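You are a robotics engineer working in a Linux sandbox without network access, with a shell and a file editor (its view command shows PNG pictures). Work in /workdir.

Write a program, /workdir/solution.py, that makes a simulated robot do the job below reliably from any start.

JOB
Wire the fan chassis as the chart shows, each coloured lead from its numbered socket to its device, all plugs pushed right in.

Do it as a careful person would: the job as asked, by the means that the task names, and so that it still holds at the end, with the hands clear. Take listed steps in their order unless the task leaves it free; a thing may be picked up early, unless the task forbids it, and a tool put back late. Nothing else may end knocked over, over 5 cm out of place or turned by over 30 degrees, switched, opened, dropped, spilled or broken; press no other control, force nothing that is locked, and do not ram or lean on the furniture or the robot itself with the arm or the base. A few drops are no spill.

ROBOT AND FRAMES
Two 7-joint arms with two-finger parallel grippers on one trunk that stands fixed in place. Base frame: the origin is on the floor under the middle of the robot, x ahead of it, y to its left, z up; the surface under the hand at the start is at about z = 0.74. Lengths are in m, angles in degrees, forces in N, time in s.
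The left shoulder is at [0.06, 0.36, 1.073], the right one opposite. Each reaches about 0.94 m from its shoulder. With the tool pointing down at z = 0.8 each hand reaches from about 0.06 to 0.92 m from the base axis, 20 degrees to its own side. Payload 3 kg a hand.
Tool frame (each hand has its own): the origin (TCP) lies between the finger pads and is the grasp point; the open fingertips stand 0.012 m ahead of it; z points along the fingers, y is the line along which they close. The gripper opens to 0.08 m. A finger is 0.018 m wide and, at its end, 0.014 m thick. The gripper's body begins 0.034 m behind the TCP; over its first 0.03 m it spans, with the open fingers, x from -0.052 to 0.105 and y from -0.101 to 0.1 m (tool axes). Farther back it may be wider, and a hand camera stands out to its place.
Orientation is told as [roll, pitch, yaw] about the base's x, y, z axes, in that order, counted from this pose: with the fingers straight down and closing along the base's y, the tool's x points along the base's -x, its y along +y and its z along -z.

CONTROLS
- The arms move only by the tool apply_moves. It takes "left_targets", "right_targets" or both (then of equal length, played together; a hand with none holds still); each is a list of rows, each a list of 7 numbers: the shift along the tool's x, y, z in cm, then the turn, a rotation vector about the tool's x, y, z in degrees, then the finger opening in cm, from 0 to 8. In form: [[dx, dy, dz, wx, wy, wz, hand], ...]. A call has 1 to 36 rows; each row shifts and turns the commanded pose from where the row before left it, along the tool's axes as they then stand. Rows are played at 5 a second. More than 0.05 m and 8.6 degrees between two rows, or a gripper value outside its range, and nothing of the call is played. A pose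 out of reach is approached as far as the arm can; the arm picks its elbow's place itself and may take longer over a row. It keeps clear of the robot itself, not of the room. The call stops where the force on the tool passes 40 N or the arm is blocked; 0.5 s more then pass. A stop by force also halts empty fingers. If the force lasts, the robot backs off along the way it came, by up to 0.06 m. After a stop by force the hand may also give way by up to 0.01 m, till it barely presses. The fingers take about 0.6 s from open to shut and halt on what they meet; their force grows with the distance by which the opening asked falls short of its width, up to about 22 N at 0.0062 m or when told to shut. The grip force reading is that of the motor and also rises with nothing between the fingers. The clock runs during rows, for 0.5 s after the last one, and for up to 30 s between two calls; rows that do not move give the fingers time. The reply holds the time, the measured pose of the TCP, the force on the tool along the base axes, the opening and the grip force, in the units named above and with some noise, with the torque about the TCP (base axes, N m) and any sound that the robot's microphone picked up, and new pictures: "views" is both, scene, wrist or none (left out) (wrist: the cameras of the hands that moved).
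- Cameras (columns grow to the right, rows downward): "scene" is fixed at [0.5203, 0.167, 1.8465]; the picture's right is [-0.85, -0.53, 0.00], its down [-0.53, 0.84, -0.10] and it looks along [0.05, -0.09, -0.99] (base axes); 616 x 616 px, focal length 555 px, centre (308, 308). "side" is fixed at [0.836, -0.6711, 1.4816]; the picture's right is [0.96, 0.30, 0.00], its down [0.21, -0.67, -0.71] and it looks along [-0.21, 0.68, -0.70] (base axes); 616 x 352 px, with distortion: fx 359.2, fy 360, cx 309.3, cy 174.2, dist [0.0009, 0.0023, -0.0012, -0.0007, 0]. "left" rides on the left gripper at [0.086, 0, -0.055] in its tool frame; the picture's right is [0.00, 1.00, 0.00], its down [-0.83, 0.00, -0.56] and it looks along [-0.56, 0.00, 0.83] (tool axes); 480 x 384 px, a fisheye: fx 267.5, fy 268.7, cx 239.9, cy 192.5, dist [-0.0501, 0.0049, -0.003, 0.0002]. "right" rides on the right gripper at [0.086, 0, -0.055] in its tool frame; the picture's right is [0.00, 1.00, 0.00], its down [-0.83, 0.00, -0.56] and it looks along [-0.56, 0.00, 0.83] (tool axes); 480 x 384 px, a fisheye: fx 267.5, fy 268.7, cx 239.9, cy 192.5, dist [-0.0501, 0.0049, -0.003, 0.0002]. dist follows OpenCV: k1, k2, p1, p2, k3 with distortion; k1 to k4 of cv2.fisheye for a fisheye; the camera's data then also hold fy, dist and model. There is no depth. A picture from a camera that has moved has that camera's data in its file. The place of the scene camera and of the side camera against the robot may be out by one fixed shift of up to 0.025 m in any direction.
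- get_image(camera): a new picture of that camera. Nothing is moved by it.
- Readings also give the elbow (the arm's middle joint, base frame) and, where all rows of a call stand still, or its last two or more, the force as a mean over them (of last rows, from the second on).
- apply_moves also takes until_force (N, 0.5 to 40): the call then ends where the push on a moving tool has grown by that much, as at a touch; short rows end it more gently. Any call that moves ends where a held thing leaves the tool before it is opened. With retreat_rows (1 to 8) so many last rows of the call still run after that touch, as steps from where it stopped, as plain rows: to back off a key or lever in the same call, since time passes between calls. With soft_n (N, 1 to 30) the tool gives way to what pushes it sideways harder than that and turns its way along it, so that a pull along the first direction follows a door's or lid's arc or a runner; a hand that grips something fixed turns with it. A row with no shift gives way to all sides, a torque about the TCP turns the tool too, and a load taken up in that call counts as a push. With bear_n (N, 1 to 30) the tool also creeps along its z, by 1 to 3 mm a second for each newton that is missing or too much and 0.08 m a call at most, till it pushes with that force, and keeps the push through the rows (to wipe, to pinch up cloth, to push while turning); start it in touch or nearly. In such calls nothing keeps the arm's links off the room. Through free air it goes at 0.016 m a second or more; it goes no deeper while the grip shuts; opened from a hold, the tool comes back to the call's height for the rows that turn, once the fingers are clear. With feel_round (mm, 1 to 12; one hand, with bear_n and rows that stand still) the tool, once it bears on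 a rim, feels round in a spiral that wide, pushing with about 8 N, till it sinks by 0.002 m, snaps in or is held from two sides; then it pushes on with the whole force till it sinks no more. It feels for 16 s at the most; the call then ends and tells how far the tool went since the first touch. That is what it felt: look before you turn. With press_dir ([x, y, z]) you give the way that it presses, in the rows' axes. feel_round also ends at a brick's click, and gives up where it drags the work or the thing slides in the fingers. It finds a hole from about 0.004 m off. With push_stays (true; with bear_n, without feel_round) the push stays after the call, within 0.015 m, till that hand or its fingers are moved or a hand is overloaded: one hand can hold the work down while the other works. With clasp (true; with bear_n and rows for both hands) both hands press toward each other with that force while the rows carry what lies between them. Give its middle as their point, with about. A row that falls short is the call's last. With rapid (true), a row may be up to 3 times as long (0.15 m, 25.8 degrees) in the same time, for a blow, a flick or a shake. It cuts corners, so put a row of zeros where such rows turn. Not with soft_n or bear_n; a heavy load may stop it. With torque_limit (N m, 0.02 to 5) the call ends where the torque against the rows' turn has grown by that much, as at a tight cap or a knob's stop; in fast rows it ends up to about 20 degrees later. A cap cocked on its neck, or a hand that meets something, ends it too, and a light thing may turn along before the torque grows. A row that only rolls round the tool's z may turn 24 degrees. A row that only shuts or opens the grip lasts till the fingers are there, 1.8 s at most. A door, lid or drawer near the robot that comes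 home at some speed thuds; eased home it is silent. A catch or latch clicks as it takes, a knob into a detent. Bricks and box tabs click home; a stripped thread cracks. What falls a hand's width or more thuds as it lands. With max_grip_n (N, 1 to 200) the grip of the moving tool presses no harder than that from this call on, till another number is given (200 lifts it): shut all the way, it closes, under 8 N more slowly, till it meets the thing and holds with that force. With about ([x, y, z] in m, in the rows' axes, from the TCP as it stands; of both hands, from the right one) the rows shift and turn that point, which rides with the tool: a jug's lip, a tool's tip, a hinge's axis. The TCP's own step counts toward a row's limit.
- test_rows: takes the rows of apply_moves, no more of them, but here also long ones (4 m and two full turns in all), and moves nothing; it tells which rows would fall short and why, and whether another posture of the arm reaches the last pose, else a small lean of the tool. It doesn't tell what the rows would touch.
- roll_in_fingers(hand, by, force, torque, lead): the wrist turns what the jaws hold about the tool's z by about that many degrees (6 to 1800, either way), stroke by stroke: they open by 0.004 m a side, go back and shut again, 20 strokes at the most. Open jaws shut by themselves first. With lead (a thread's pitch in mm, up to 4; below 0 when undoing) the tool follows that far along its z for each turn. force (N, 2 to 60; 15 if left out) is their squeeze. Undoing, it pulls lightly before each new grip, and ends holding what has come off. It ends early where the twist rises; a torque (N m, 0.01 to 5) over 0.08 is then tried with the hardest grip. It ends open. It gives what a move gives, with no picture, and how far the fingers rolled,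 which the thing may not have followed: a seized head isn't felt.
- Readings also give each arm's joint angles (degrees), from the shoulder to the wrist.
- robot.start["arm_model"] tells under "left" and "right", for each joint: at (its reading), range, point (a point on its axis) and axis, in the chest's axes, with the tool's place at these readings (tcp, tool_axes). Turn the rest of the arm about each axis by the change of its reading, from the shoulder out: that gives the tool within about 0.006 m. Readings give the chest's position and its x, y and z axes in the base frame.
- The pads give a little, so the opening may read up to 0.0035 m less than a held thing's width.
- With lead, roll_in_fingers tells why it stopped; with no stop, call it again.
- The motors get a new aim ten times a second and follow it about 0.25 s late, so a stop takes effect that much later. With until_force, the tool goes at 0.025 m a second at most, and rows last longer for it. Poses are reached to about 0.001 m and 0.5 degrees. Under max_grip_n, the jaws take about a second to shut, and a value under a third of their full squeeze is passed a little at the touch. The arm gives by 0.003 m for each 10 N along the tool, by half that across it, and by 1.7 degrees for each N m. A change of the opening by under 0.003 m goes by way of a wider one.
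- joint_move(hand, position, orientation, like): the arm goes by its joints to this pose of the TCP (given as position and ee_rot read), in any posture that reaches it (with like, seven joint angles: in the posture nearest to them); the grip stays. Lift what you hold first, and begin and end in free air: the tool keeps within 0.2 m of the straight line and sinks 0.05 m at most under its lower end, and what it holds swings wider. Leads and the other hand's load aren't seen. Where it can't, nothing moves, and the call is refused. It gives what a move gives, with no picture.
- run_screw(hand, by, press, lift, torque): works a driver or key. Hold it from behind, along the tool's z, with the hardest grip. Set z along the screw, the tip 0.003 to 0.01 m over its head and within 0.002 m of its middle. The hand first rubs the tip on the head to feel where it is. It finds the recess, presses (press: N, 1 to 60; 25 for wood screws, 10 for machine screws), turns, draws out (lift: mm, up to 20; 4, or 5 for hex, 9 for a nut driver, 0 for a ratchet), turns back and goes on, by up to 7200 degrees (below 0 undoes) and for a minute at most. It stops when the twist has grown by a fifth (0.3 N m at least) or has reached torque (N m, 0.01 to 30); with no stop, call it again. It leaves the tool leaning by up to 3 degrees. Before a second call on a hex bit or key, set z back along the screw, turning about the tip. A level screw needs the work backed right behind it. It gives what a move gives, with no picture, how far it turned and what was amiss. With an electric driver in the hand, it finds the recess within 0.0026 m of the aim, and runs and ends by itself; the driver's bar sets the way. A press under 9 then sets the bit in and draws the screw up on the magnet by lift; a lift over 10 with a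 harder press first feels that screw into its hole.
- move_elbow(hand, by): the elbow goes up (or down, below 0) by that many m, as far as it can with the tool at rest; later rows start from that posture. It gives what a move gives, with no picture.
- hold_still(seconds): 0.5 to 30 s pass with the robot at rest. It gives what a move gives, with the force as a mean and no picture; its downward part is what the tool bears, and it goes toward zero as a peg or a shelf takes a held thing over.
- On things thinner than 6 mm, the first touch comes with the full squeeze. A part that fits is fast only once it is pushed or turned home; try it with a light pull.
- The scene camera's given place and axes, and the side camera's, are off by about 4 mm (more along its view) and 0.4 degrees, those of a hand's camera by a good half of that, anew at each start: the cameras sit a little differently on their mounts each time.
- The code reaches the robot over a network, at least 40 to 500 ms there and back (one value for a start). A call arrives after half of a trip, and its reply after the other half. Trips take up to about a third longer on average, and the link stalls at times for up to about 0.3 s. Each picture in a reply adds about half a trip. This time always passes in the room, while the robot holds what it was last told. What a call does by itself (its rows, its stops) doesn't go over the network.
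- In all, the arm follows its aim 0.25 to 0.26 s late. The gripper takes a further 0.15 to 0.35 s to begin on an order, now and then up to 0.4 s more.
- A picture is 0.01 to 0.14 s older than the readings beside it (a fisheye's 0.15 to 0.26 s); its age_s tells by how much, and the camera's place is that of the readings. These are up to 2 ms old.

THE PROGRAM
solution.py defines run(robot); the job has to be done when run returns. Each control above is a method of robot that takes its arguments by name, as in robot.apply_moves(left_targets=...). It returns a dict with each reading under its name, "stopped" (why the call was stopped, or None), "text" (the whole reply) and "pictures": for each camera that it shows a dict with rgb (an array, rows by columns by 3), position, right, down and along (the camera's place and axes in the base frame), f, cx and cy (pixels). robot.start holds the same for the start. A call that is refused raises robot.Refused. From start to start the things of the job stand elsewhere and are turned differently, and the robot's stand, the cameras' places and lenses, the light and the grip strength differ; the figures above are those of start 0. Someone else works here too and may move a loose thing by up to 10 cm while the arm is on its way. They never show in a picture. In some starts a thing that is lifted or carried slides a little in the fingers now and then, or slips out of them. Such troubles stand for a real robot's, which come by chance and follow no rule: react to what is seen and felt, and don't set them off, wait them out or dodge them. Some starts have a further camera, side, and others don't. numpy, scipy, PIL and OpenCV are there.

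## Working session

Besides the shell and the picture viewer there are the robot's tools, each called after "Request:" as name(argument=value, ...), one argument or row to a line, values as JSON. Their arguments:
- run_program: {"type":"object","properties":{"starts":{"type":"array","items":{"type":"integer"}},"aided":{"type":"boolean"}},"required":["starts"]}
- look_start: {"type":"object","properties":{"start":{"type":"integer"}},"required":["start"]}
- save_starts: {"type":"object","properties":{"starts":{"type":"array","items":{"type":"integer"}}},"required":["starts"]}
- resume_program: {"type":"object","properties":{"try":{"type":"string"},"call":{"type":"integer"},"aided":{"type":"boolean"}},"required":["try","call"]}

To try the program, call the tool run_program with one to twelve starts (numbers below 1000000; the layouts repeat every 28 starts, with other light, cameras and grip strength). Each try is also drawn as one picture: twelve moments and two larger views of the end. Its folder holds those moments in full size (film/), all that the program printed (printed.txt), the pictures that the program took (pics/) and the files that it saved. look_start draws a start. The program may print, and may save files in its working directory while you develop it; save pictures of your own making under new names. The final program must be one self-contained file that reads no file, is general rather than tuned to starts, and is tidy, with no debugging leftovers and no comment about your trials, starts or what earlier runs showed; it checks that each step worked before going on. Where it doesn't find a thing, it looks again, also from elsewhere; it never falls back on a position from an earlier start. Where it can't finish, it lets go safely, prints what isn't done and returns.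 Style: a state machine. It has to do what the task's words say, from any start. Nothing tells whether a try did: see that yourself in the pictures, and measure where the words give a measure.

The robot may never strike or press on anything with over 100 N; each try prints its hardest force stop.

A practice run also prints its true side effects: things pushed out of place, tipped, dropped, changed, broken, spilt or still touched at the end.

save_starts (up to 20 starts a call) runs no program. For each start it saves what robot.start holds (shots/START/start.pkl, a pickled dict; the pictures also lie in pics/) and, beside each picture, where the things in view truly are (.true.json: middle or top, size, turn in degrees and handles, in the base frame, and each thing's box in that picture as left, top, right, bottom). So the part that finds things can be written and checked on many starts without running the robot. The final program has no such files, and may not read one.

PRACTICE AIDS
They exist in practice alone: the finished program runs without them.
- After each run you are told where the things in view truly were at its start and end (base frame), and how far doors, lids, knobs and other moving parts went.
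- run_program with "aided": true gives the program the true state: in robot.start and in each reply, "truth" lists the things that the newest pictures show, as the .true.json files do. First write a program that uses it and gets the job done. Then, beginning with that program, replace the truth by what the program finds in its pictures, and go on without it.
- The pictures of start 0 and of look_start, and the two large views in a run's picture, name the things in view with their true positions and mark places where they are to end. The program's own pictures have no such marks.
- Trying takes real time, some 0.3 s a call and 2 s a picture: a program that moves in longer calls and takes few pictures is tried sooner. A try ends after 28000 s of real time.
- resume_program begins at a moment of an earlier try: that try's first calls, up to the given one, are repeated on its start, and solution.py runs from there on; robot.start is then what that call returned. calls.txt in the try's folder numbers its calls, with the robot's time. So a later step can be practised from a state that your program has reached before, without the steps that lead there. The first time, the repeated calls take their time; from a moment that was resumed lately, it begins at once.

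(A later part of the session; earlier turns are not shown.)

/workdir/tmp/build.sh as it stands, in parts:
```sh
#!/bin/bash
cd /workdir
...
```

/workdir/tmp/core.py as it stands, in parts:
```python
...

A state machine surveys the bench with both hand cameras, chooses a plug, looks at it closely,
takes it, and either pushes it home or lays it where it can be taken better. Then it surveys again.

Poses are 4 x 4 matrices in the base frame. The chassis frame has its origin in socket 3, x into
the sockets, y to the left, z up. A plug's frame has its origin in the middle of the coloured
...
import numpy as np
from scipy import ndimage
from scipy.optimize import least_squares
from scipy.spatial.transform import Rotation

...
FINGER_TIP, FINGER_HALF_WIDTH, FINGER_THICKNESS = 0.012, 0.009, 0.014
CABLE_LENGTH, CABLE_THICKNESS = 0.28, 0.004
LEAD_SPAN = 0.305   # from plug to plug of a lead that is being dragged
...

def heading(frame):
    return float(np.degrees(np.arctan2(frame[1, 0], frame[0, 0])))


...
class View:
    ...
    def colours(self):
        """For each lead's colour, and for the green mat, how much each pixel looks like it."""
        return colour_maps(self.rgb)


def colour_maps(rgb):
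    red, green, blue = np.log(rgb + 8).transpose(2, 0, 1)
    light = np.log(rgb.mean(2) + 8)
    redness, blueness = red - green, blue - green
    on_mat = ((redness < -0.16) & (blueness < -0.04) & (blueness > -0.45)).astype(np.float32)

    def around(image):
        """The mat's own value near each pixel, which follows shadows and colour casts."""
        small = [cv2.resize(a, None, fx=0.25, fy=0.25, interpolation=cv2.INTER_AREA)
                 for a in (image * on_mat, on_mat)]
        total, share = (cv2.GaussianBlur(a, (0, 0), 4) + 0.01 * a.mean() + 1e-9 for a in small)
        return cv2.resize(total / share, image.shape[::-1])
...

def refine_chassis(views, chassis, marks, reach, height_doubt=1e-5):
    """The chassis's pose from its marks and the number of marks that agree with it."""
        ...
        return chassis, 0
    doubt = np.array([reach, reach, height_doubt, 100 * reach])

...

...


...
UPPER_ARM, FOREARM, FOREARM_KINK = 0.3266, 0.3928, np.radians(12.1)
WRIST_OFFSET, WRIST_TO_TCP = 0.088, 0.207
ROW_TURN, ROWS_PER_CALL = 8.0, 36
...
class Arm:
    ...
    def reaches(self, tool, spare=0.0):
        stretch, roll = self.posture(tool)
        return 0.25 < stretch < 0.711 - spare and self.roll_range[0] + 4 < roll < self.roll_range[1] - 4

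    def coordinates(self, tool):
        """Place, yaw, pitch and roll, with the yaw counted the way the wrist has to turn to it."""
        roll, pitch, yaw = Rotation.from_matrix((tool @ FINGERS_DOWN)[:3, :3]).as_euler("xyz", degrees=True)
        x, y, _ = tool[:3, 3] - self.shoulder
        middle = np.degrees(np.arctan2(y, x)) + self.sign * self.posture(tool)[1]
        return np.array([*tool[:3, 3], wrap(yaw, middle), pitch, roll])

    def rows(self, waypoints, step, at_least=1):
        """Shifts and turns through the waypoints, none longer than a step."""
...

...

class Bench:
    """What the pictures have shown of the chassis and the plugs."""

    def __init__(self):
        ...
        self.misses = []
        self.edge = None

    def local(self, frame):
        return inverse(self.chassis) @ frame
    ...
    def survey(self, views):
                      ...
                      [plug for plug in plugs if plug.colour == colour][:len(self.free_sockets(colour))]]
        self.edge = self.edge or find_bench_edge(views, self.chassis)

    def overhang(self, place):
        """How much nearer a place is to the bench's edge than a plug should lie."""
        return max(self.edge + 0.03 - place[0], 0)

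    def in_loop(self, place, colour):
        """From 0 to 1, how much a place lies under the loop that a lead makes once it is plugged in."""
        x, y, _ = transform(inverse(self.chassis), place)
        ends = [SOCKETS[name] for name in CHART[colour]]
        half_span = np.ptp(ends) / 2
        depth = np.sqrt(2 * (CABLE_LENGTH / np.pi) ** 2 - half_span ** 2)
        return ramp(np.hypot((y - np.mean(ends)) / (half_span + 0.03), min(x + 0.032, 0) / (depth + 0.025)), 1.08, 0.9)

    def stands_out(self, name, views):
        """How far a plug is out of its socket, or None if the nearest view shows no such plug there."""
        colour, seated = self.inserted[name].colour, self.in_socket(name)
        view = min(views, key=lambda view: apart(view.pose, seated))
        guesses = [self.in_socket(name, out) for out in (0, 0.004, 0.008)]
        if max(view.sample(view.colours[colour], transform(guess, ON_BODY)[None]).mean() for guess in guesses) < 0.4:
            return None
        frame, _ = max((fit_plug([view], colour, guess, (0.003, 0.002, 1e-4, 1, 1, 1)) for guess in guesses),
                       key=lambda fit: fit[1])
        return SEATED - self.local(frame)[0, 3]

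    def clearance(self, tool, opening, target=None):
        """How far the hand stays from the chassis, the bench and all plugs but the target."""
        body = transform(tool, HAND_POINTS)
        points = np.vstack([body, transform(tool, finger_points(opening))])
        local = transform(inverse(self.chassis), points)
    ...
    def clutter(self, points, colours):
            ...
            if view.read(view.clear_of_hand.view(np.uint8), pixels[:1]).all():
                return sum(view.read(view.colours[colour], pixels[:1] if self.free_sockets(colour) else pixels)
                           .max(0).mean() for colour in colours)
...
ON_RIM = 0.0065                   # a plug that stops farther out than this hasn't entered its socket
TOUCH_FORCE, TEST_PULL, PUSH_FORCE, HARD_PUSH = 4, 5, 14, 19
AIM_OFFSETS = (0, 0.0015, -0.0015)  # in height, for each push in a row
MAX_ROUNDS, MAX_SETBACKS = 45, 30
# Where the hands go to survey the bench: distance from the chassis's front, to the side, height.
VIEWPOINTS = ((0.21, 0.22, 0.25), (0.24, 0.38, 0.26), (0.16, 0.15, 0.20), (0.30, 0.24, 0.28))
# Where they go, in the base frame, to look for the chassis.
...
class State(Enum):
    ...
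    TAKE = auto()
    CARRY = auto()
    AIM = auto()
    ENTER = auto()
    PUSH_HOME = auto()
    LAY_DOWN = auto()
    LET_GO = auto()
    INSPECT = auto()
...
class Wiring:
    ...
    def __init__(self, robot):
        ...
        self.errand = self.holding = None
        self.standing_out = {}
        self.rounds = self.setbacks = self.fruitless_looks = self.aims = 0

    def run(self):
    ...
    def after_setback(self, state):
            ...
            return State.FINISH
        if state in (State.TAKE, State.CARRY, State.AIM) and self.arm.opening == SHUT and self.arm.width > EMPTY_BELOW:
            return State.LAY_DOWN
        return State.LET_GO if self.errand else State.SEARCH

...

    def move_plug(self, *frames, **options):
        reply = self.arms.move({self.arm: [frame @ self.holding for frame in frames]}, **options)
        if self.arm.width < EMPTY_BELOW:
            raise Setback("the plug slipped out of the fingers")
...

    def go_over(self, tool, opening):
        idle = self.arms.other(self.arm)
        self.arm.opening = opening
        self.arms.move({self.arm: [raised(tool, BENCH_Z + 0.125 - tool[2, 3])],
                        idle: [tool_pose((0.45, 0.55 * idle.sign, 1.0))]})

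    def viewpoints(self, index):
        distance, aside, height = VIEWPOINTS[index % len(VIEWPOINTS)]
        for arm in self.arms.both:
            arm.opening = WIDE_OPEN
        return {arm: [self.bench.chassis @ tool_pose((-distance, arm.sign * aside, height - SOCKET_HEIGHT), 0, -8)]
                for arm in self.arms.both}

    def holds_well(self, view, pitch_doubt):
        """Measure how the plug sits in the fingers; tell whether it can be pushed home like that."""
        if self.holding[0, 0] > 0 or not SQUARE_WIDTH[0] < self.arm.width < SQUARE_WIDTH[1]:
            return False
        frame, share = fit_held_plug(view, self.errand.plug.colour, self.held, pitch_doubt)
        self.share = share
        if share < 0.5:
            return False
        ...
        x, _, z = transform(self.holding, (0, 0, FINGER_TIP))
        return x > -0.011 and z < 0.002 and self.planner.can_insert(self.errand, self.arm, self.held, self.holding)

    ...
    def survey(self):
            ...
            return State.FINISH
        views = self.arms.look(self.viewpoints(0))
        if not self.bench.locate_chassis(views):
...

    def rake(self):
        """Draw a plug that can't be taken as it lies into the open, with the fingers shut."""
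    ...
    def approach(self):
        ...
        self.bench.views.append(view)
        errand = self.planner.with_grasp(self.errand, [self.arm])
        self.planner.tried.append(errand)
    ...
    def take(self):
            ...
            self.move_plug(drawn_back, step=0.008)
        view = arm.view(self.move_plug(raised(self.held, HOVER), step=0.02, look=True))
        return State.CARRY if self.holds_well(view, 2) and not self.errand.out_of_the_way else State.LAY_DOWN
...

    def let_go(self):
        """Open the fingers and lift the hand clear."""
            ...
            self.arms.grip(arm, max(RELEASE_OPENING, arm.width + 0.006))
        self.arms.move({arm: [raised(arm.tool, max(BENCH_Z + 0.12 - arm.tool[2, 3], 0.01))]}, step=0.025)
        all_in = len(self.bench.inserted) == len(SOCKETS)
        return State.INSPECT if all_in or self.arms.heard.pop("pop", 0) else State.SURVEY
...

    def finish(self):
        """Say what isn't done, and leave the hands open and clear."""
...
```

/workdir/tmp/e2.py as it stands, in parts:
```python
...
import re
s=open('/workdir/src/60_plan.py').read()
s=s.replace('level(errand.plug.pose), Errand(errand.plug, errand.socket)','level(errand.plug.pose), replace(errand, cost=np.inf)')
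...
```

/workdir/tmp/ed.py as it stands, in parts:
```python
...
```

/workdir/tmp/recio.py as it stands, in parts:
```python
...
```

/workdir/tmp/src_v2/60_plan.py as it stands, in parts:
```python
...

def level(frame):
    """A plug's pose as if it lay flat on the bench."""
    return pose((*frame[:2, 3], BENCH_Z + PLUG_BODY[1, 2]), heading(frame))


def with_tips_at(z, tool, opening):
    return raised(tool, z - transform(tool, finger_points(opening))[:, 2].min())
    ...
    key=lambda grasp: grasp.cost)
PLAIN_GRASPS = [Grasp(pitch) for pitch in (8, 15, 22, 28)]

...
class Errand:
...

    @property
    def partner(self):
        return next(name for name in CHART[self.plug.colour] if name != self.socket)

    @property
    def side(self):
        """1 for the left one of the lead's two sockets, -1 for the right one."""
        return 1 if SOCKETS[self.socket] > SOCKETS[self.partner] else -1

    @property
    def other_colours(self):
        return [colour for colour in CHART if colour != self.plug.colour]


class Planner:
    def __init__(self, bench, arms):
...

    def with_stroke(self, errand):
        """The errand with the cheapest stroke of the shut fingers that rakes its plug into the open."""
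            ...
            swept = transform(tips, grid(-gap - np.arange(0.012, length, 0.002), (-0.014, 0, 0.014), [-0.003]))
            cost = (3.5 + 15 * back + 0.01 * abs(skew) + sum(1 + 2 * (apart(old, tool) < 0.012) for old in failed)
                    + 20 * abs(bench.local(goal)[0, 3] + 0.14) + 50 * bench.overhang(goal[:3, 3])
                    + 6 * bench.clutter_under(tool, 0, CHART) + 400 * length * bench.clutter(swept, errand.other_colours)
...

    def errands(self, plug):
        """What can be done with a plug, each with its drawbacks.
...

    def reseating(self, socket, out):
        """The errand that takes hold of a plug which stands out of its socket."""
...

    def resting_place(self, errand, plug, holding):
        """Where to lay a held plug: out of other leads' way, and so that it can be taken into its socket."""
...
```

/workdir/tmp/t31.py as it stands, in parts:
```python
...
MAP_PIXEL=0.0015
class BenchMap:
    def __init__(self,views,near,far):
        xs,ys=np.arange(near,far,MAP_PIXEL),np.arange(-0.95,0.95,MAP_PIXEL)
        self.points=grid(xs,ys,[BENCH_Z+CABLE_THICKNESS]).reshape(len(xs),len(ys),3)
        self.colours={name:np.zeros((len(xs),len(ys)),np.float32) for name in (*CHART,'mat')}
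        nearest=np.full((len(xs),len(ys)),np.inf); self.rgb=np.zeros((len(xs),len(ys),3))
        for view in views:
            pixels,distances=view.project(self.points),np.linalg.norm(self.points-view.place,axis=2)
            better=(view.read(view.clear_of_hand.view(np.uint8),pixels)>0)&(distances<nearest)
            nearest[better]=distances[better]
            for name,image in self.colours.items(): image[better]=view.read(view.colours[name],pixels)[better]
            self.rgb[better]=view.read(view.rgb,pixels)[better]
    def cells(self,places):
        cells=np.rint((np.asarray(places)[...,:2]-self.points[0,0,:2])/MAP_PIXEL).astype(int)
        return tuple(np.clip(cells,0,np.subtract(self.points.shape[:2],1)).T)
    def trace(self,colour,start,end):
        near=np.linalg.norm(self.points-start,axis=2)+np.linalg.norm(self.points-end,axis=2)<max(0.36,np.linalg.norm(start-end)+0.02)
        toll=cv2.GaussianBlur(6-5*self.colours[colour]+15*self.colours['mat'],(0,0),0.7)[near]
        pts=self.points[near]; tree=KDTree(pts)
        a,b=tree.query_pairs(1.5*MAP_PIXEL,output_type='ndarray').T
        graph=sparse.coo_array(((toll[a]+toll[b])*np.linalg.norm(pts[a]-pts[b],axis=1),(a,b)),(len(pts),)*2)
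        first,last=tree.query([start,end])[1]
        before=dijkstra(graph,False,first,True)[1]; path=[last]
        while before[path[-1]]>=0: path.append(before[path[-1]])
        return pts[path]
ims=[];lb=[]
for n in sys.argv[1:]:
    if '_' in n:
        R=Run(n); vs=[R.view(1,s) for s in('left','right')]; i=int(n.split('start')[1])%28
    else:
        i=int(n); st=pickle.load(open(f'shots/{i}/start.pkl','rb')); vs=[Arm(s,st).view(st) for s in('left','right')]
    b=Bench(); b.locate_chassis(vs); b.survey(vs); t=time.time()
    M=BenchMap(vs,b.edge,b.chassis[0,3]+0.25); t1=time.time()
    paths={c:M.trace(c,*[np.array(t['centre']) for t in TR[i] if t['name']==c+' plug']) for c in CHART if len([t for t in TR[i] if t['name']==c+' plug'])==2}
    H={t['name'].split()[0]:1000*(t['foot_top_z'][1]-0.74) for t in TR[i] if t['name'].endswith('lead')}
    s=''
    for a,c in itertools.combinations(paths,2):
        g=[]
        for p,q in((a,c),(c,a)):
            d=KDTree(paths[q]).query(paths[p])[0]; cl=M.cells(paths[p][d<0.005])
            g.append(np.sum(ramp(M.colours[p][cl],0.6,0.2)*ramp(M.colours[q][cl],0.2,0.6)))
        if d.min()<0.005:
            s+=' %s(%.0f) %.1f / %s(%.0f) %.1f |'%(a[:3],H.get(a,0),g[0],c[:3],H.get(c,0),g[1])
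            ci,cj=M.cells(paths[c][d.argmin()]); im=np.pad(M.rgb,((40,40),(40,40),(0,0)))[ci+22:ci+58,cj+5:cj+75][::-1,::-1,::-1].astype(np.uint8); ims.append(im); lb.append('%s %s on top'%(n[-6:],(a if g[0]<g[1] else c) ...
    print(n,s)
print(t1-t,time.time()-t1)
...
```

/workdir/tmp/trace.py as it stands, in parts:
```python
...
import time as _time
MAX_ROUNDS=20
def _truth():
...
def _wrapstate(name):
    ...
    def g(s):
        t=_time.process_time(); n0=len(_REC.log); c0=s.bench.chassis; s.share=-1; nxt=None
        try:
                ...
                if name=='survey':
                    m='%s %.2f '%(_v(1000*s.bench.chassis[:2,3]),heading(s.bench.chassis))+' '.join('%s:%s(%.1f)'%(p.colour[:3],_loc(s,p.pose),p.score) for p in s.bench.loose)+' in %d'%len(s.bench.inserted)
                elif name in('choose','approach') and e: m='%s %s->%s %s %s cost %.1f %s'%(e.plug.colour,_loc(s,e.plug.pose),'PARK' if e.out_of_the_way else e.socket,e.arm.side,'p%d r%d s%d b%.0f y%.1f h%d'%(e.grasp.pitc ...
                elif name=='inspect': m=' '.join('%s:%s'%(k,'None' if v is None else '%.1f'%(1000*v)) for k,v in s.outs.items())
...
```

View /workdir/tmp/m.png

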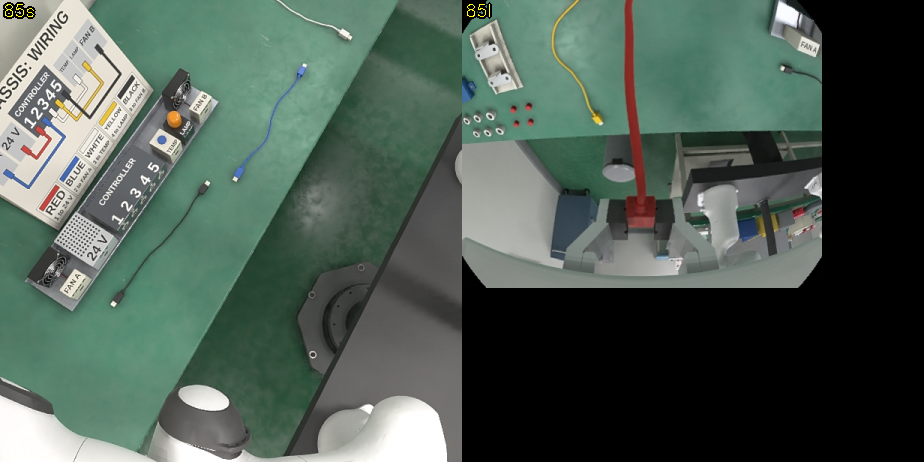

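```bash
cd /workdir && sed -i "s/t\['foot_top_z'\]\[1\]/t['centre'][2]/" tmp/t31.py && python3 tmp/t31.py $(seq 0 27) 015_start{1,2,3,4,5,7}
```

```text
0  red(3) 0.0 / bla(4) 68.2 |
1  red(3) 0.0 / bla(3) 44.3 | blu(3) 4.3 / whi(4) 0.0 |
2  red(3) 0.0 / yel(3) 94.0 | red(3) 0.0 / bla(3) 21.9 | yel(3) 1.5 / bla(3) 56.9 |
3  yel(6) 0.0 / bla(3) 71.0 |
4  red(4) 0.0 / bla(3) 5.4 |
5  red(3) 3.8 / bla(3) 12.0 | yel(4) 0.0 / bla(3) 46.4 |
6  red(3) 0.0 / yel(3) 6.1 | red(3) 0.0 / bla(3) 40.4 | blu(4) 0.0 / whi(3) 2.9 | yel(3) 0.0 / bla(3) 14.6 |
7  red(3) 0.2 / bla(3) 29.1 |
8  red(3) 0.0 / bla(3) 4.5 | yel(3) 4.3 / bla(3) 97.5 |
9 
10  red(3) 0.0 / yel(3) 28.4 | red(3) 28.4 / bla(3) 12.4 | blu(4) 0.0 / whi(3) 15.5 | yel(3) 11.4 / bla(3) 7.3 |
11  blu(4) 0.0 / whi(3) 3.5 | yel(3) 0.0 / bla(3) 117.4 |
12  yel(4) 0.0 / bla(3) 25.8 |
13  red(3) 0.0 / bla(3) 64.9 |
14  red(3) 13.7 / bla(3) 19.8 |
15  red(3) 0.0 / bla(3) 100.7 | blu(3) 3.2 / whi(4) 0.0 |
16  red(3) 0.0 / yel(3) 53.2 | red(3) 10.4 / bla(3) 1.6 | blu(3) 5.3 / whi(4) 0.0 | yel(3) 75.2 / bla(3) 0.0 |
17  red(3) 0.0 / bla(3) 41.1 |
18  blu(3) 36.0 / whi(3) 0.0 | yel(3) 0.0 / bla(3) 134.3 |
19  red(4) 0.0 / yel(3) 5.4 | red(4) 0.0 / bla(4) 4.6 | yel(3) 2.7 / bla(4) 104.9 |
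20  red(4) 9.0 / bla(3) 9.5 |
21  red(3) 0.0 / yel(3) 30.6 | red(3) 0.0 / bla(3) 39.6 | yel(3) 0.0 / bla(3) 0.0 |
22  red(3) 14.8 / bla(4) 3.4 | blu(3) 0.0 / whi(3) 0.0 |
23  red(3) 6.3 / yel(4) 0.0 |
24  yel(3) 2.4 / bla(3) 104.9 |
25  red(4) 0.0 / bla(3) 11.6 | blu(4) 0.0 / whi(3) 1.6 |
26  red(4) 4.7 / bla(4) 52.9 |
27  red(3) 0.0 / yel(3) 3.0 | red(3) 2.3 / bla(4) 19.3 |
015_start1  red(3) 0.0 / bla(3) 79.6 | blu(3) 4.0 / whi(4) 0.0 |
015_start2 
015_start3  yel(6) 0.0 / bla(3) 71.0 |
015_start4  red(4) 0.0 / bla(3) 32.5 |
015_start5  red(3) 1.9 / bla(3) 1.1 | yel(4) 0.0 / bla(3) 33.5 |
015_start7  yel(3) 0.0 / bla(3) 132.9 |
0.21437811851501465 0.30092620849609375
```

View /workdir/tmp/m.png

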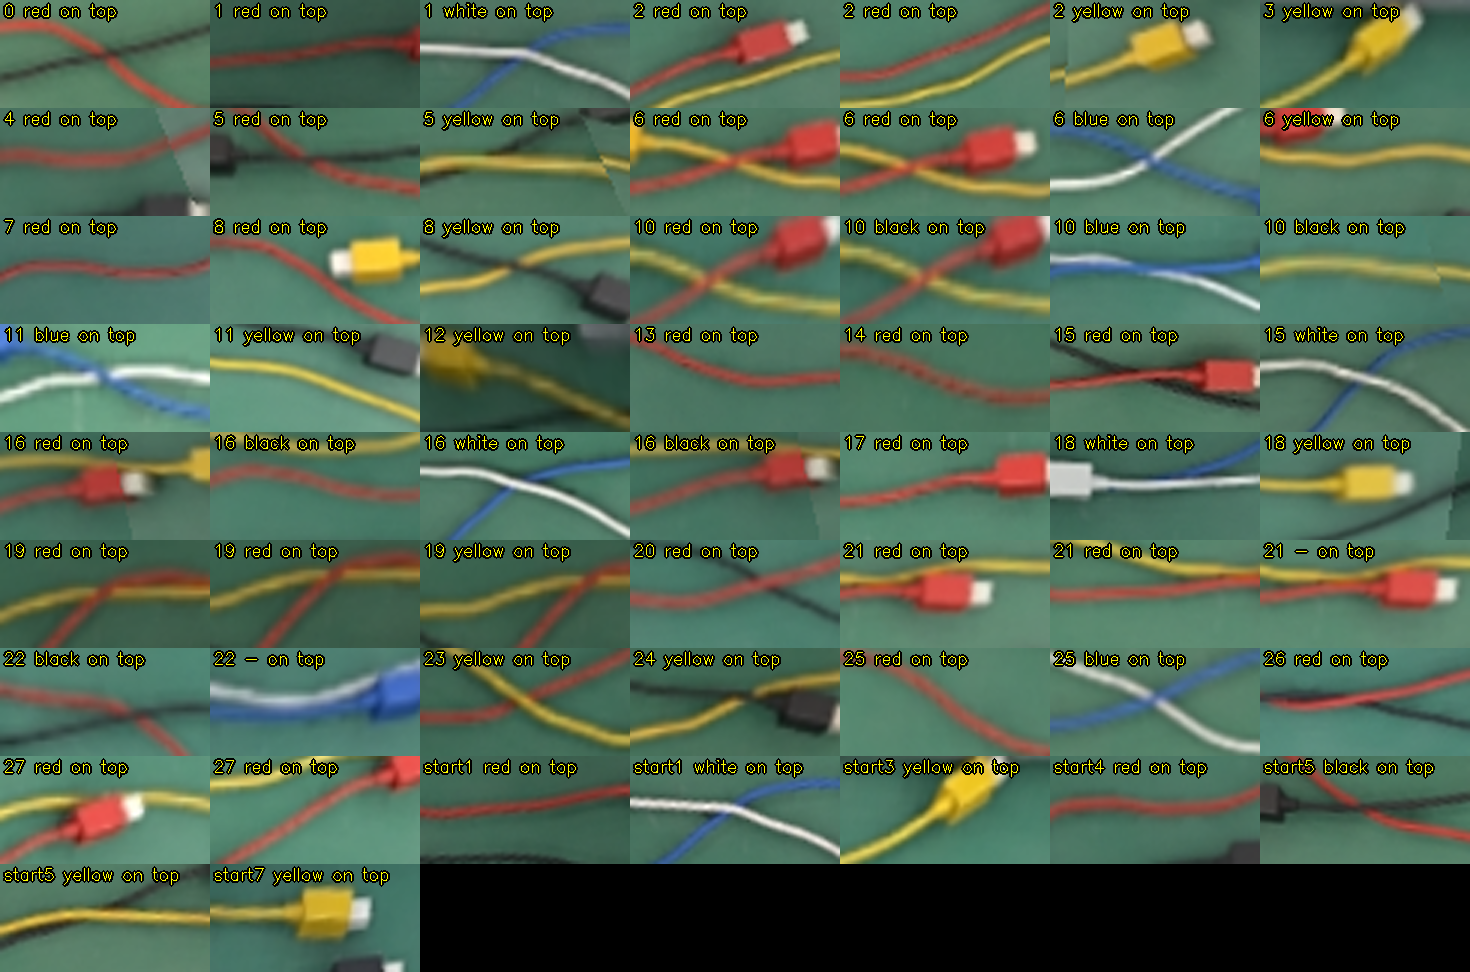

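```bash
cd /workdir && cat > tmp/e8.py <<'EOF'
from ed import *
sub('10','''        return colour_maps(self.rgb)
''','''        return colour_maps(self.rgb)

    @cached_property
    def cables(self):
        """The same for cables. The thin white and black ones show by their brightness more than by their colour."""
        light = np.log(cv2.GaussianBlur(cv2.cvtColor(self.rgb, cv2.COLOR_RGB2GRAY), (0, 0), 0.6) + 8)
        maps = {colour: self.colours[colour] for colour in CHART}
        plain = ramp(cv2.dilate(maps["red"] + maps["blue"] + maps["yellow"], None), 0.6, 0.1)
        for colour, ridge in (("white", cv2.MORPH_TOPHAT), ("black", cv2.MORPH_BLACKHAT)):
            contrast = cv2.morphologyEx(light, ridge, cv2.getStructuringElement(cv2.MORPH_ELLIPSE, (11, 11)))
            maps[colour] = np.maximum(maps[colour], plain * ramp(contrast, 0.12, 0.35))
        maps["mat"] = np.clip(1 - sum(maps.values()), 0, 1)
        return maps
''')
EOF
python3 tmp/e8.py; tmp/build.sh tmp/trace.py
python3 - <<'EOF'
s=open('/workdir/tmp/t31.py').read()
s=s.replace('view.colours[name]','view.cables[name]').replace("6-5*self.colours[colour]+15*self.colours['mat']","11-10*self.colours[colour]+5*self.colours['mat']")
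s=s.replace("""            g.append(np.sum(ramp(M.colours[p][cl],0.6,0.2)*ramp(M.colours[q][cl],0.2,0.6)))
""","""            sh=lambda x:Y[M.cells(x)]
            own=np.median(sh(paths[p][np.argsort(np.abs(d-0.012))[:16]]),0); d2=KDTree(paths[p]).query(paths[q])[0]; oth=np.median(sh(paths[q][np.argsort(np.abs(d2-0.012))[:16]]),0)
            g.append(np.sum(ramp((Y[cl]-own)@(oth-own)/((oth-own)@(oth-own)),0.4,0.7)))
""").replace("    s=''\n","    s=''; Y=cv2.cvtColor(np.float32(M.rgb),cv2.COLOR_RGB2YCrCb)*(1,0.5,0.5)\n").replace("if d.min()<0.005:","if d.min()<0.005:").replace("print(n,s)","print(n,s,end=' ')")
open('/workdir/tmp/t31.py','w').write(s)
EOF
python3 tmp/t31.py $(seq 0 27) 015_start{1,2,3,4,5,7}
```

```text
0  red(3) 2.8 / bla(4) 0.0 | 1  blu(3) 2.0 / whi(4) 0.0 | 2  3  yel(6) 1.9 / bla(3) 8.0 | 4  red(4) 0.0 / bla(3) 2.9 | 5  red(3) 4.4 / bla(3) 0.0 | yel(4) 0.4 / bla(3) 12.3 | 6  red(3) 0.0 / yel(3) 3.5 | blu(4) 0.0 / whi(3) 2.6 | 7  8  yel(3) 6.8 / bla(3) 0.0 | 9  10  red(3) 0.0 / yel(3) 4.0 | blu(4) 0.0 / whi(3) 13.1 | 11  blu(4) 0.0 / whi(3) 4.8 | 12  yel(4) 6.5 / bla(3) 2.3 | 13  14  15  red(3) 0.0 / bla(3) 2.0 | blu(3) 2.0 / whi(4) 0.0 | 16  blu(3) 3.1 / whi(4) 0.0 | 17  18  blu(3) 27.3 / whi(3) 0.0 | 19  red(4) 0.0 / yel(3) 9.0 | red(4) 0.0 / bla(4) 2.4 | yel(3) 9.9 / bla(4) 0.0 | 20  red(4) 0.0 / bla(3) 3.0 | 21  red(3) 0.0 / yel(3) 6.0 | 22  red(3) 5.0 / bla(4) 0.0 | 23  red(3) 3.0 / yel(4) 1.1 | 24  yel(3) 8.3 / bla(3) 0.0 | 25  red(4) 0.9 / bla(3) 4.9 | blu(4) 0.0 / whi(3) 2.4 | 26  red(4) 11.1 / bla(4) 6.1 | 27  red(3) 3.1 / bla(4) 0.0 | 015_start1  blu(3) 1.9 / whi(4) 0.0 | 015_start2  015_start3  yel(6) 0.0 / bla(3) 6.6 | 015_start4  red(4) 0.0 / bla(3) 2.1 | 015_start5  red(3) 5.4 / bla(3) 0.0 | yel(4) 0.9 / bla(3) 11.1 | 015_start7  0.23154020309448242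 0.29462504386901855
```

View /workdir/tmp/m.png

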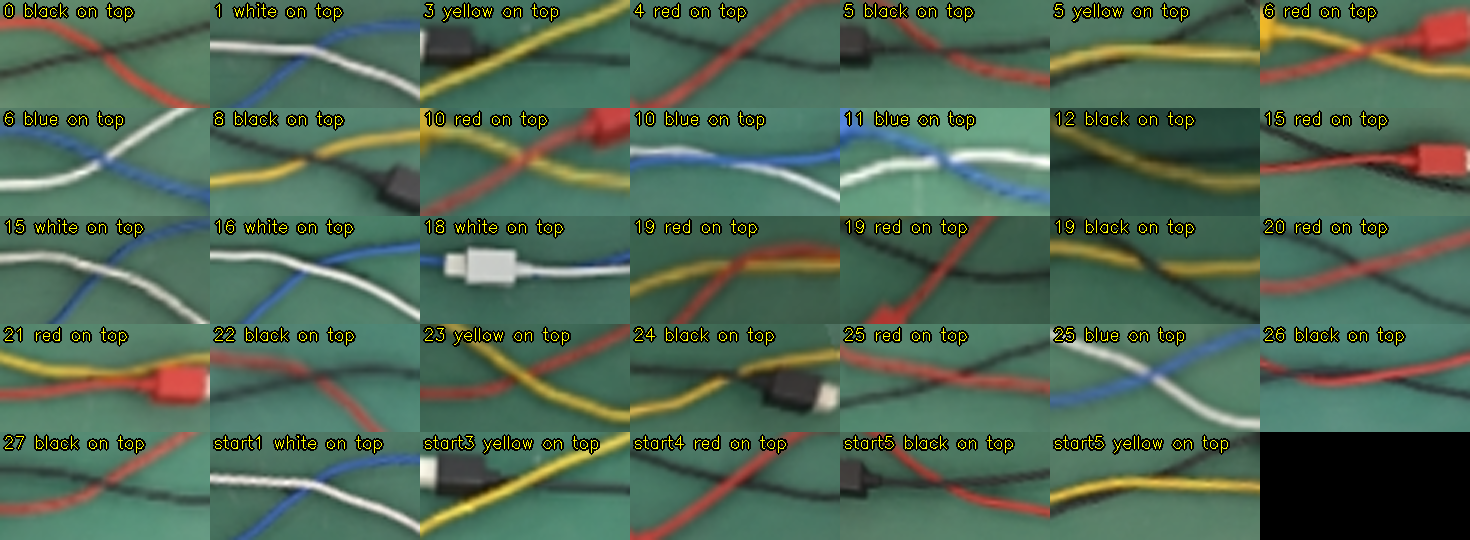

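```bash
cd /workdir && sed -i "s/self.colours\['mat'\],(0,0),0.7)/self.colours['mat'],(0,0),1.3)/" tmp/t31.py && python3 tmp/t31.py $(seq 0 27) 015_start{1,2,3,4,5,7}; cat > tmp/t32.py <<'EOF'
from dv import *
import pickle,types
CH=pickle.load(open('tmp/ch.pkl','rb'))
for i in range(28):
    st=pickle.load(open(f'shots/{i}/start.pkl','rb')); A=Arms(types.SimpleNamespace(start=st)); b=Bench(); b.chassis=CH[i]
    s=''
    for n in('FAN A','1','2','3','4','5','TEMP'):
        p=[next((p for p in(8,12,15,18,22,25,28) if a.reaches(b.in_socket(n)@Grasp(p).holding,0.008)),99) for a in A.both]
        own=p[SOCKETS[n]<0.01]
        if own>8: s+=' %s:%d/%d'%(n,*p)
    if s: print(i,np.round(1000*CH[i][:2,3]),round(heading(CH[i])),s)
EOF
python3 tmp/t32.py
```

```text
0  red(3) 2.8 / bla(4) 0.0 | 1  blu(3) 2.0 / whi(4) 0.0 | 2  3  yel(6) 1.2 / bla(3) 7.6 | 4  red(4) 0.0 / bla(3) 3.6 | 5  red(3) 4.4 / bla(3) 0.0 | yel(4) 0.7 / bla(3) 13.3 | 6  red(3) 0.0 / yel(3) 4.7 | blu(4) 0.0 / whi(3) 2.6 | 7  8  yel(3) 7.5 / bla(3) 0.0 | 9  10  red(3) 0.0 / yel(3) 6.1 | blu(4) 0.0 / whi(3) 14.6 | 11  blu(4) 0.0 / whi(3) 4.8 | 12  yel(4) 3.9 / bla(3) 5.5 | 13  14  15  red(3) 0.0 / bla(3) 2.0 | blu(3) 2.0 / whi(4) 0.0 | 16  blu(3) 3.1 / whi(4) 0.0 | 17  18  blu(3) 29.0 / whi(3) 0.0 | 19  red(4) 0.0 / yel(3) 9.0 | red(4) 0.0 / bla(4) 2.9 | yel(3) 9.8 / bla(4) 0.0 | 20  red(4) 0.0 / bla(3) 3.0 | 21  22  red(3) 5.2 / bla(4) 0.0 | 23  red(3) 4.0 / yel(4) 0.3 | 24  yel(3) 8.1 / bla(3) 0.0 | 25  red(4) 0.6 / bla(3) 5.8 | blu(4) 0.0 / whi(3) 2.9 | 26  red(4) 11.5 / bla(4) 6.1 | 27  red(3) 2.9 / bla(4) 0.0 | 015_start1  blu(3) 1.9 / whi(4) 0.0 | 015_start2  015_start3  yel(6) 0.0 / bla(3) 6.5 | 015_start4  red(4) 0.0 / bla(3) 2.2 | 015_start5  red(3) 5.3 / bla(3) 0.0 | yel(4) 0.0 / bla(3) 12.0 | 015_start7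  0.23319411277770996 0.3656148910522461
0 [754. 136.] 10  3:8/22 4:8/15
3 [723. 129.] -2  3:8/12
6 [769.  66.] 8  3:8/12
7 [793. -52.] 7  2:12/8
9 [807. 145.] 0  3:8/99 4:8/99 5:8/28 TEMP:12/12
10 [799. 117.] -3  3:8/99 4:8/25 5:8/18
12 [780. 107.] 5  3:8/22 4:8/15 5:8/12
17 [730. 117.] 1  3:8/12
22 [765. 112.] -3  3:8/22 4:8/12
27 [745. 107.] -6  3:8/15
```

```bash
cd /workdir && cat > tmp/e9.py <<'EOF'
from ed import *
sub('00','''from scipy import ndimage
from scipy.optimize import least_squares
''','''from scipy import ndimage, sparse
from scipy.optimize import least_squares
from scipy.sparse.csgraph import dijkstra
from scipy.spatial import KDTree
''')
between('00','A state machine surveys','Poses are 4','''A state machine surveys the bench with both hand cameras, chooses a plug, looks at it closely and
takes it. Then it either pushes the plug home or hoists the whole lead and lays it out elsewhere:
out of the way, within reach of the other hand, or straight in front of its sockets. Leads are
wired in the chart's order, and the topmost is moved first, so that they don't tangle.

''')
between('00','CABLE_LENGTH, CABLE_THICKNESS','\n\n\n# ---','''CABLE_THICKNESS = 0.004
LEAD_SPAN = 0.32   # from plug to plug of a straight lead''')
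sub('00','''def heading(frame):''','''def level(frame):
    """A plug's pose as if it lay flat on the bench."""
    return pose((*frame[:2, 3], BENCH_Z + PLUG_BODY[1, 2]), heading(frame))


def heading(frame):''')
sub('20','''def refine_chassis(views, chassis, marks, reach, height_doubt=1e-5):''','''def refine_chassis(views, chassis, marks, reach):''')
between('20','    doubt = np.array([reach, reach, height_doubt','\n\n\n','''    doubt = reach * np.array([1, 1, 100])

    def placed(change):
        return chassis @ pose((*change[:2], 0), change[2])

    def errors(change):
        frame = placed(change)
        return np.array([view.project(transform(frame, point)) - pixel for view, point, pixel in sightings])

    change = least_squares(lambda c: np.append(errors(c), 0.3 * c / doubt), np.zeros(3),
                           x_scale=doubt, loss="soft_l1", f_scale=0.7).x
    return placed(change), int((np.linalg.norm(errors(change), axis=1) < 2.5).sum())''')

# arms
sub('40','''    def coordinates(self, tool):''','''    def bearing(self, place):
        x, y, _ = place - self.shoulder
        return np.degrees(np.arctan2(y, x))

    def shifted(self, tool, shift):
        """The tool shifted without a turn of the wrist, and drawn toward the shoulder if that is too far."""
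        tool = tool.copy()
        turn = self.bearing(tool[:3, 3] + shift) - self.bearing(tool[:3, 3])
        tool[:3, :3] = pose(yaw=turn)[:3, :3] @ tool[:3, :3]
        tool[:3, 3] += shift
        while self.posture(tool)[0] > FULL_STRETCH - 0.01:
            tool[:2, 3] += 0.01 * unit(self.shoulder[:2] - tool[:2, 3])
        return tool

    def coordinates(self, tool):''')
sub('40','''        x, y, _ = tool[:3, 3] - self.shoulder
        middle = np.degrees(np.arctan2(y, x)) + self.sign * self.posture(tool)[1]
''','''        middle = self.bearing(tool[:3, 3]) + self.sign * self.posture(tool)[1]
''')
sub('40','stretch < 0.711 - spare','stretch < FULL_STRETCH - spare')
sub('40','WRIST_OFFSET, WRIST_TO_TCP = 0.088, 0.207','WRIST_OFFSET, WRIST_TO_TCP, FULL_STRETCH = 0.088, 0.207, 0.711')
sub('40','''    def rows(self, waypoints, step, at_least=1):''','''    def eased(self, goal):
        """Waypoints that begin and end slowly, so that a hanging lead hardly swings."""
        start, end = self.coordinates(self.tool), self.coordinates(goal)
        shares = np.sin(np.linspace(0, np.pi / 2, 2 + max(10, int(1.6 * len(self.rows([goal], 0.05)))))) ** 2
        return [tool_pose(point[:3], *point[3:]) for point in start + shares[1:, None] * (end - start)]

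    def rows(self, waypoints, step, at_least=1):''')

# bench
sub('50','''class Bench:
''','''class BenchMap:
    """The bench seen from above, each place taken from the nearest view that shows it."""
    CELL = 0.0015

    def __init__(self, views, near, far):
        xs, ys = np.arange(near, far, self.CELL), np.arange(-0.95, 0.95, self.CELL)
        shape = len(xs), len(ys)
        self.points = grid(xs, ys, [BENCH_Z + CABLE_THICKNESS]).reshape(*shape, 3)
        self.cables = {name: np.zeros(shape, np.float32) for name in (*CHART, "mat")}
        rgb, nearest = np.zeros((*shape, 3), np.float32), np.full(shape, np.inf)
        for view in views:
            pixels, distances = view.project(self.points), np.linalg.norm(self.points - view.place, axis=2)
            better = (view.read(view.clear_of_hand.view(np.uint8), pixels) > 0) & (distances < nearest)
            nearest[better], rgb[better] = distances[better], view.read(view.rgb, pixels)[better]
            for name, image in self.cables.items():
                image[better] = view.read(view.cables[name], pixels)[better]
        self.shades = cv2.cvtColor(rgb, cv2.COLOR_RGB2YCrCb) * (1, 0.5, 0.5)

    def cells(self, places):
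        cells = np.rint((places[..., :2] - self.points[0, 0, :2]) / self.CELL).astype(int)
        return tuple(np.moveaxis(np.clip(cells, 0, np.subtract(self.points.shape[:2], 1)), -1, 0))

    def trace(self, colour, ends):
        """The course of a cable: the way from end to end that keeps best to its colour."""
        detours = sum(np.linalg.norm(self.points - end, axis=2) for end in ends)
        near = detours < max(LEAD_SPAN + 0.04, detours.min() + 0.02)
        toll = cv2.GaussianBlur(11 - 10 * self.cables[colour] + 5 * self.cables["mat"], (0, 0), 1.3)[near]
        points = self.points[near]
        tree = KDTree(points)
        a, b = tree.query_pairs(1.5 * self.CELL, output_type="ndarray").T
        costs = (toll[a] + toll[b]) * np.linalg.norm(points[a] - points[b], axis=1)
        first, last = tree.query(ends)[1]
        _, before = dijkstra(sparse.coo_array((costs, (a, b)), (len(points),) * 2), False, first, True)
        course = [last]
        while before[course[-1]] >= 0:
            course.append(before[course[-1]])
        return points[course]

    def hidden_length(self, course, other):
        """Along how much of a cable's course the map shows another cable instead."""
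        gaps = [KDTree(b).query(a)[0] for a, b in ((course, other), (other, course))]
        own, foreign = (np.median(self.shades[self.cells(points[np.argsort(np.abs(gap - 0.012))[:16]])], 0)
                        for points, gap in zip((course, other), gaps))
        seen, contrast = self.shades[self.cells(course[gaps[0] < 0.005])], foreign - own
        return self.CELL * ramp((seen - own) @ contrast / (contrast @ contrast + 1), 0.4, 0.7).sum()

    def room(self, course):
        """Maps of the distance from anything but one lead, and from anything bulky or unseen."""
        own = np.ones(self.points.shape[:2], np.uint8)
        own[self.cells(course)] = 0
        free = (cv2.GaussianBlur(self.cables["mat"], (0, 0), 1.0) > 0.5) | (self.distance_inside(own) < 0.025)
        bulky = self.distance_inside(~free) > 0.014
        return self.distance_inside(free), self.distance_inside(~bulky) - 0.014

    def distance_inside(self, mask):
        return self.CELL * cv2.distanceTransform(mask.astype(np.uint8), cv2.DIST_L2, 5)


class Bench:
''')
sub('50','''        self.edge = None

''','''        self.courses = {}
        self.edge = self.map = None

''')
between('50','''        self.edge = self.edge or find_bench_edge''','    def stands_out','''        self.edge = self.edge or find_bench_edge(views, self.chassis)
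        self.map = BenchMap(views, self.edge + 0.01, self.chassis[0, 3] + 0.3)
        self.courses = {colour: self.course(colour) for colour in {plug.colour for plug in self.loose}}

    def plugs(self, colour):
        return [plug for plug in (*self.loose, *self.inserted.values()) if plug.colour == colour]

    def other_end(self, plug):
        """Where a lead's other plug is; if it wasn't seen, straight behind this one."""
        return next((other.pose[:3, 3] for other in self.plugs(plug.colour) if other is not plug),
                    transform(plug.pose, (-LEAD_SPAN, 0, 0)))

    def course(self, colour):
        plug = self.plugs(colour)[0]
        return self.map.trace(colour, [plug.pose[:3, 3], self.other_end(plug)])

    def on_top_of(self, colour):
        """The leads that lie across a lead, each with a weight from 0 to 1 for how clearly that shows."""
        lengths = {other: self.map.hidden_length(self.courses[colour], course)
                   for other, course in self.courses.items() if other != colour}
        return {other: length / (length + 0.004) for other, length in lengths.items() if length > 0.002}

    def intrusion(self, points, colour):
        """How deep points lie in the space that a lead needs to be laid out and plugged in."""
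        socket, device = (SOCKETS[name] for name in CHART[colour])
        right, left = sorted(socket + np.sign(device - socket) * np.array([-0.05, LEAD_SPAN + 0.03]))
        return -box_distance(transform(inverse(self.chassis), points)[..., :2], np.array([(-0.19, right), (0, left)]))

''')
sub('50','''                return sum(view.read(view.colours[colour], pixels[:1]''','''                return sum(view.read(view.colours[colour], pixels[:1]''')

# planning
between('60','LANES = ','def with_tips_at','''LANE = 0.15        # distance from the chassis's front at which a lead is laid out for plugging in
HOVER = 0.06       # height of a carried plug over the bench
# A plug's way from where its lead hangs clear down to where that lies straight: behind its place, and above it.
LAYING_WAY = ((0.29, 0.40), (0.28, 0.31), (0.19, 0.26), (0.09, 0.18), (0.012, HOVER))
HOISTING_WAY = ((0.09, 0.19), (0.23, 0.30), (0.23, 0.40))
STAND_OFF = 0.042  # how far out a plug is held for the last look at its socket
SPRING_OPENING = 0.05   # lets a plug that its cable swings round go free of the fingers
MARGIN = 0.002
MAX_LEAN = 25      # with more, the body of a held plug hides its nose from the camera
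MAX_MOVES = 5      # of one lead, to make room for others
REGRASP_COST = 3.0


''')
between('60','class Planner:','    def with_stroke','''def lean(holding):
    """How far the tool leans back over the cable of the plug that it holds."""
    return np.degrees(np.arcsin(holding[0, 2]))


class Planner:
    def __init__(self, bench, arms):
        self.bench, self.arms = bench, arms
        self.order = list(CHART)
        self.tried = []
        self.failed_pushes = Counter()
        self.moves = Counter()

    @property
    def waiting(self):
        """The leads that are still to be wired, the next one first."""
        return [colour for colour in self.order if self.bench.free_sockets(colour)]

    def postpone(self):
        for colour in self.waiting[:1]:
            self.order.append(self.order.pop(self.order.index(colour)))

    def swing(self, errand, plug):
        """By how much a plug is turned from its socket, counted the way that leaves no loop in the cable."""
        return wrap(heading(self.bench.local(plug)), 120 * errand.side)

    def turns_freely(self, errand, arm, plug, goal, holding):
        """Whether the wrist can take a held plug to a goal the way round that its cable needs."""
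        wrist = arm.coordinates(goal @ holding)[3] - arm.coordinates(plug @ holding)[3]
        return abs(wrist - self.swing(errand, goal) + self.swing(errand, plug)) < 90

    def off_lane(self, errand, place, other_end):
        """How far a lead lies from where it can be drawn straight to its socket; negative if it can."""
        to_lane = np.diag([-1, -errand.side, 1, 1]) @ inverse(self.bench.in_socket(errand.socket, SEATED))
        place, other_end = (transform(to_lane, points)[..., :2] for points in (place, other_end))
        return np.max([box_distance(place, np.array([(0.1, -0.05), (0.3, 0.18)])),
                       0.125 - other_end[..., 0], place[..., 1] + 0.26 - other_end[..., 1]], 0)

    def is_ready(self, errand):
        """Whether the errand's plug can go into its socket from where it lies."""
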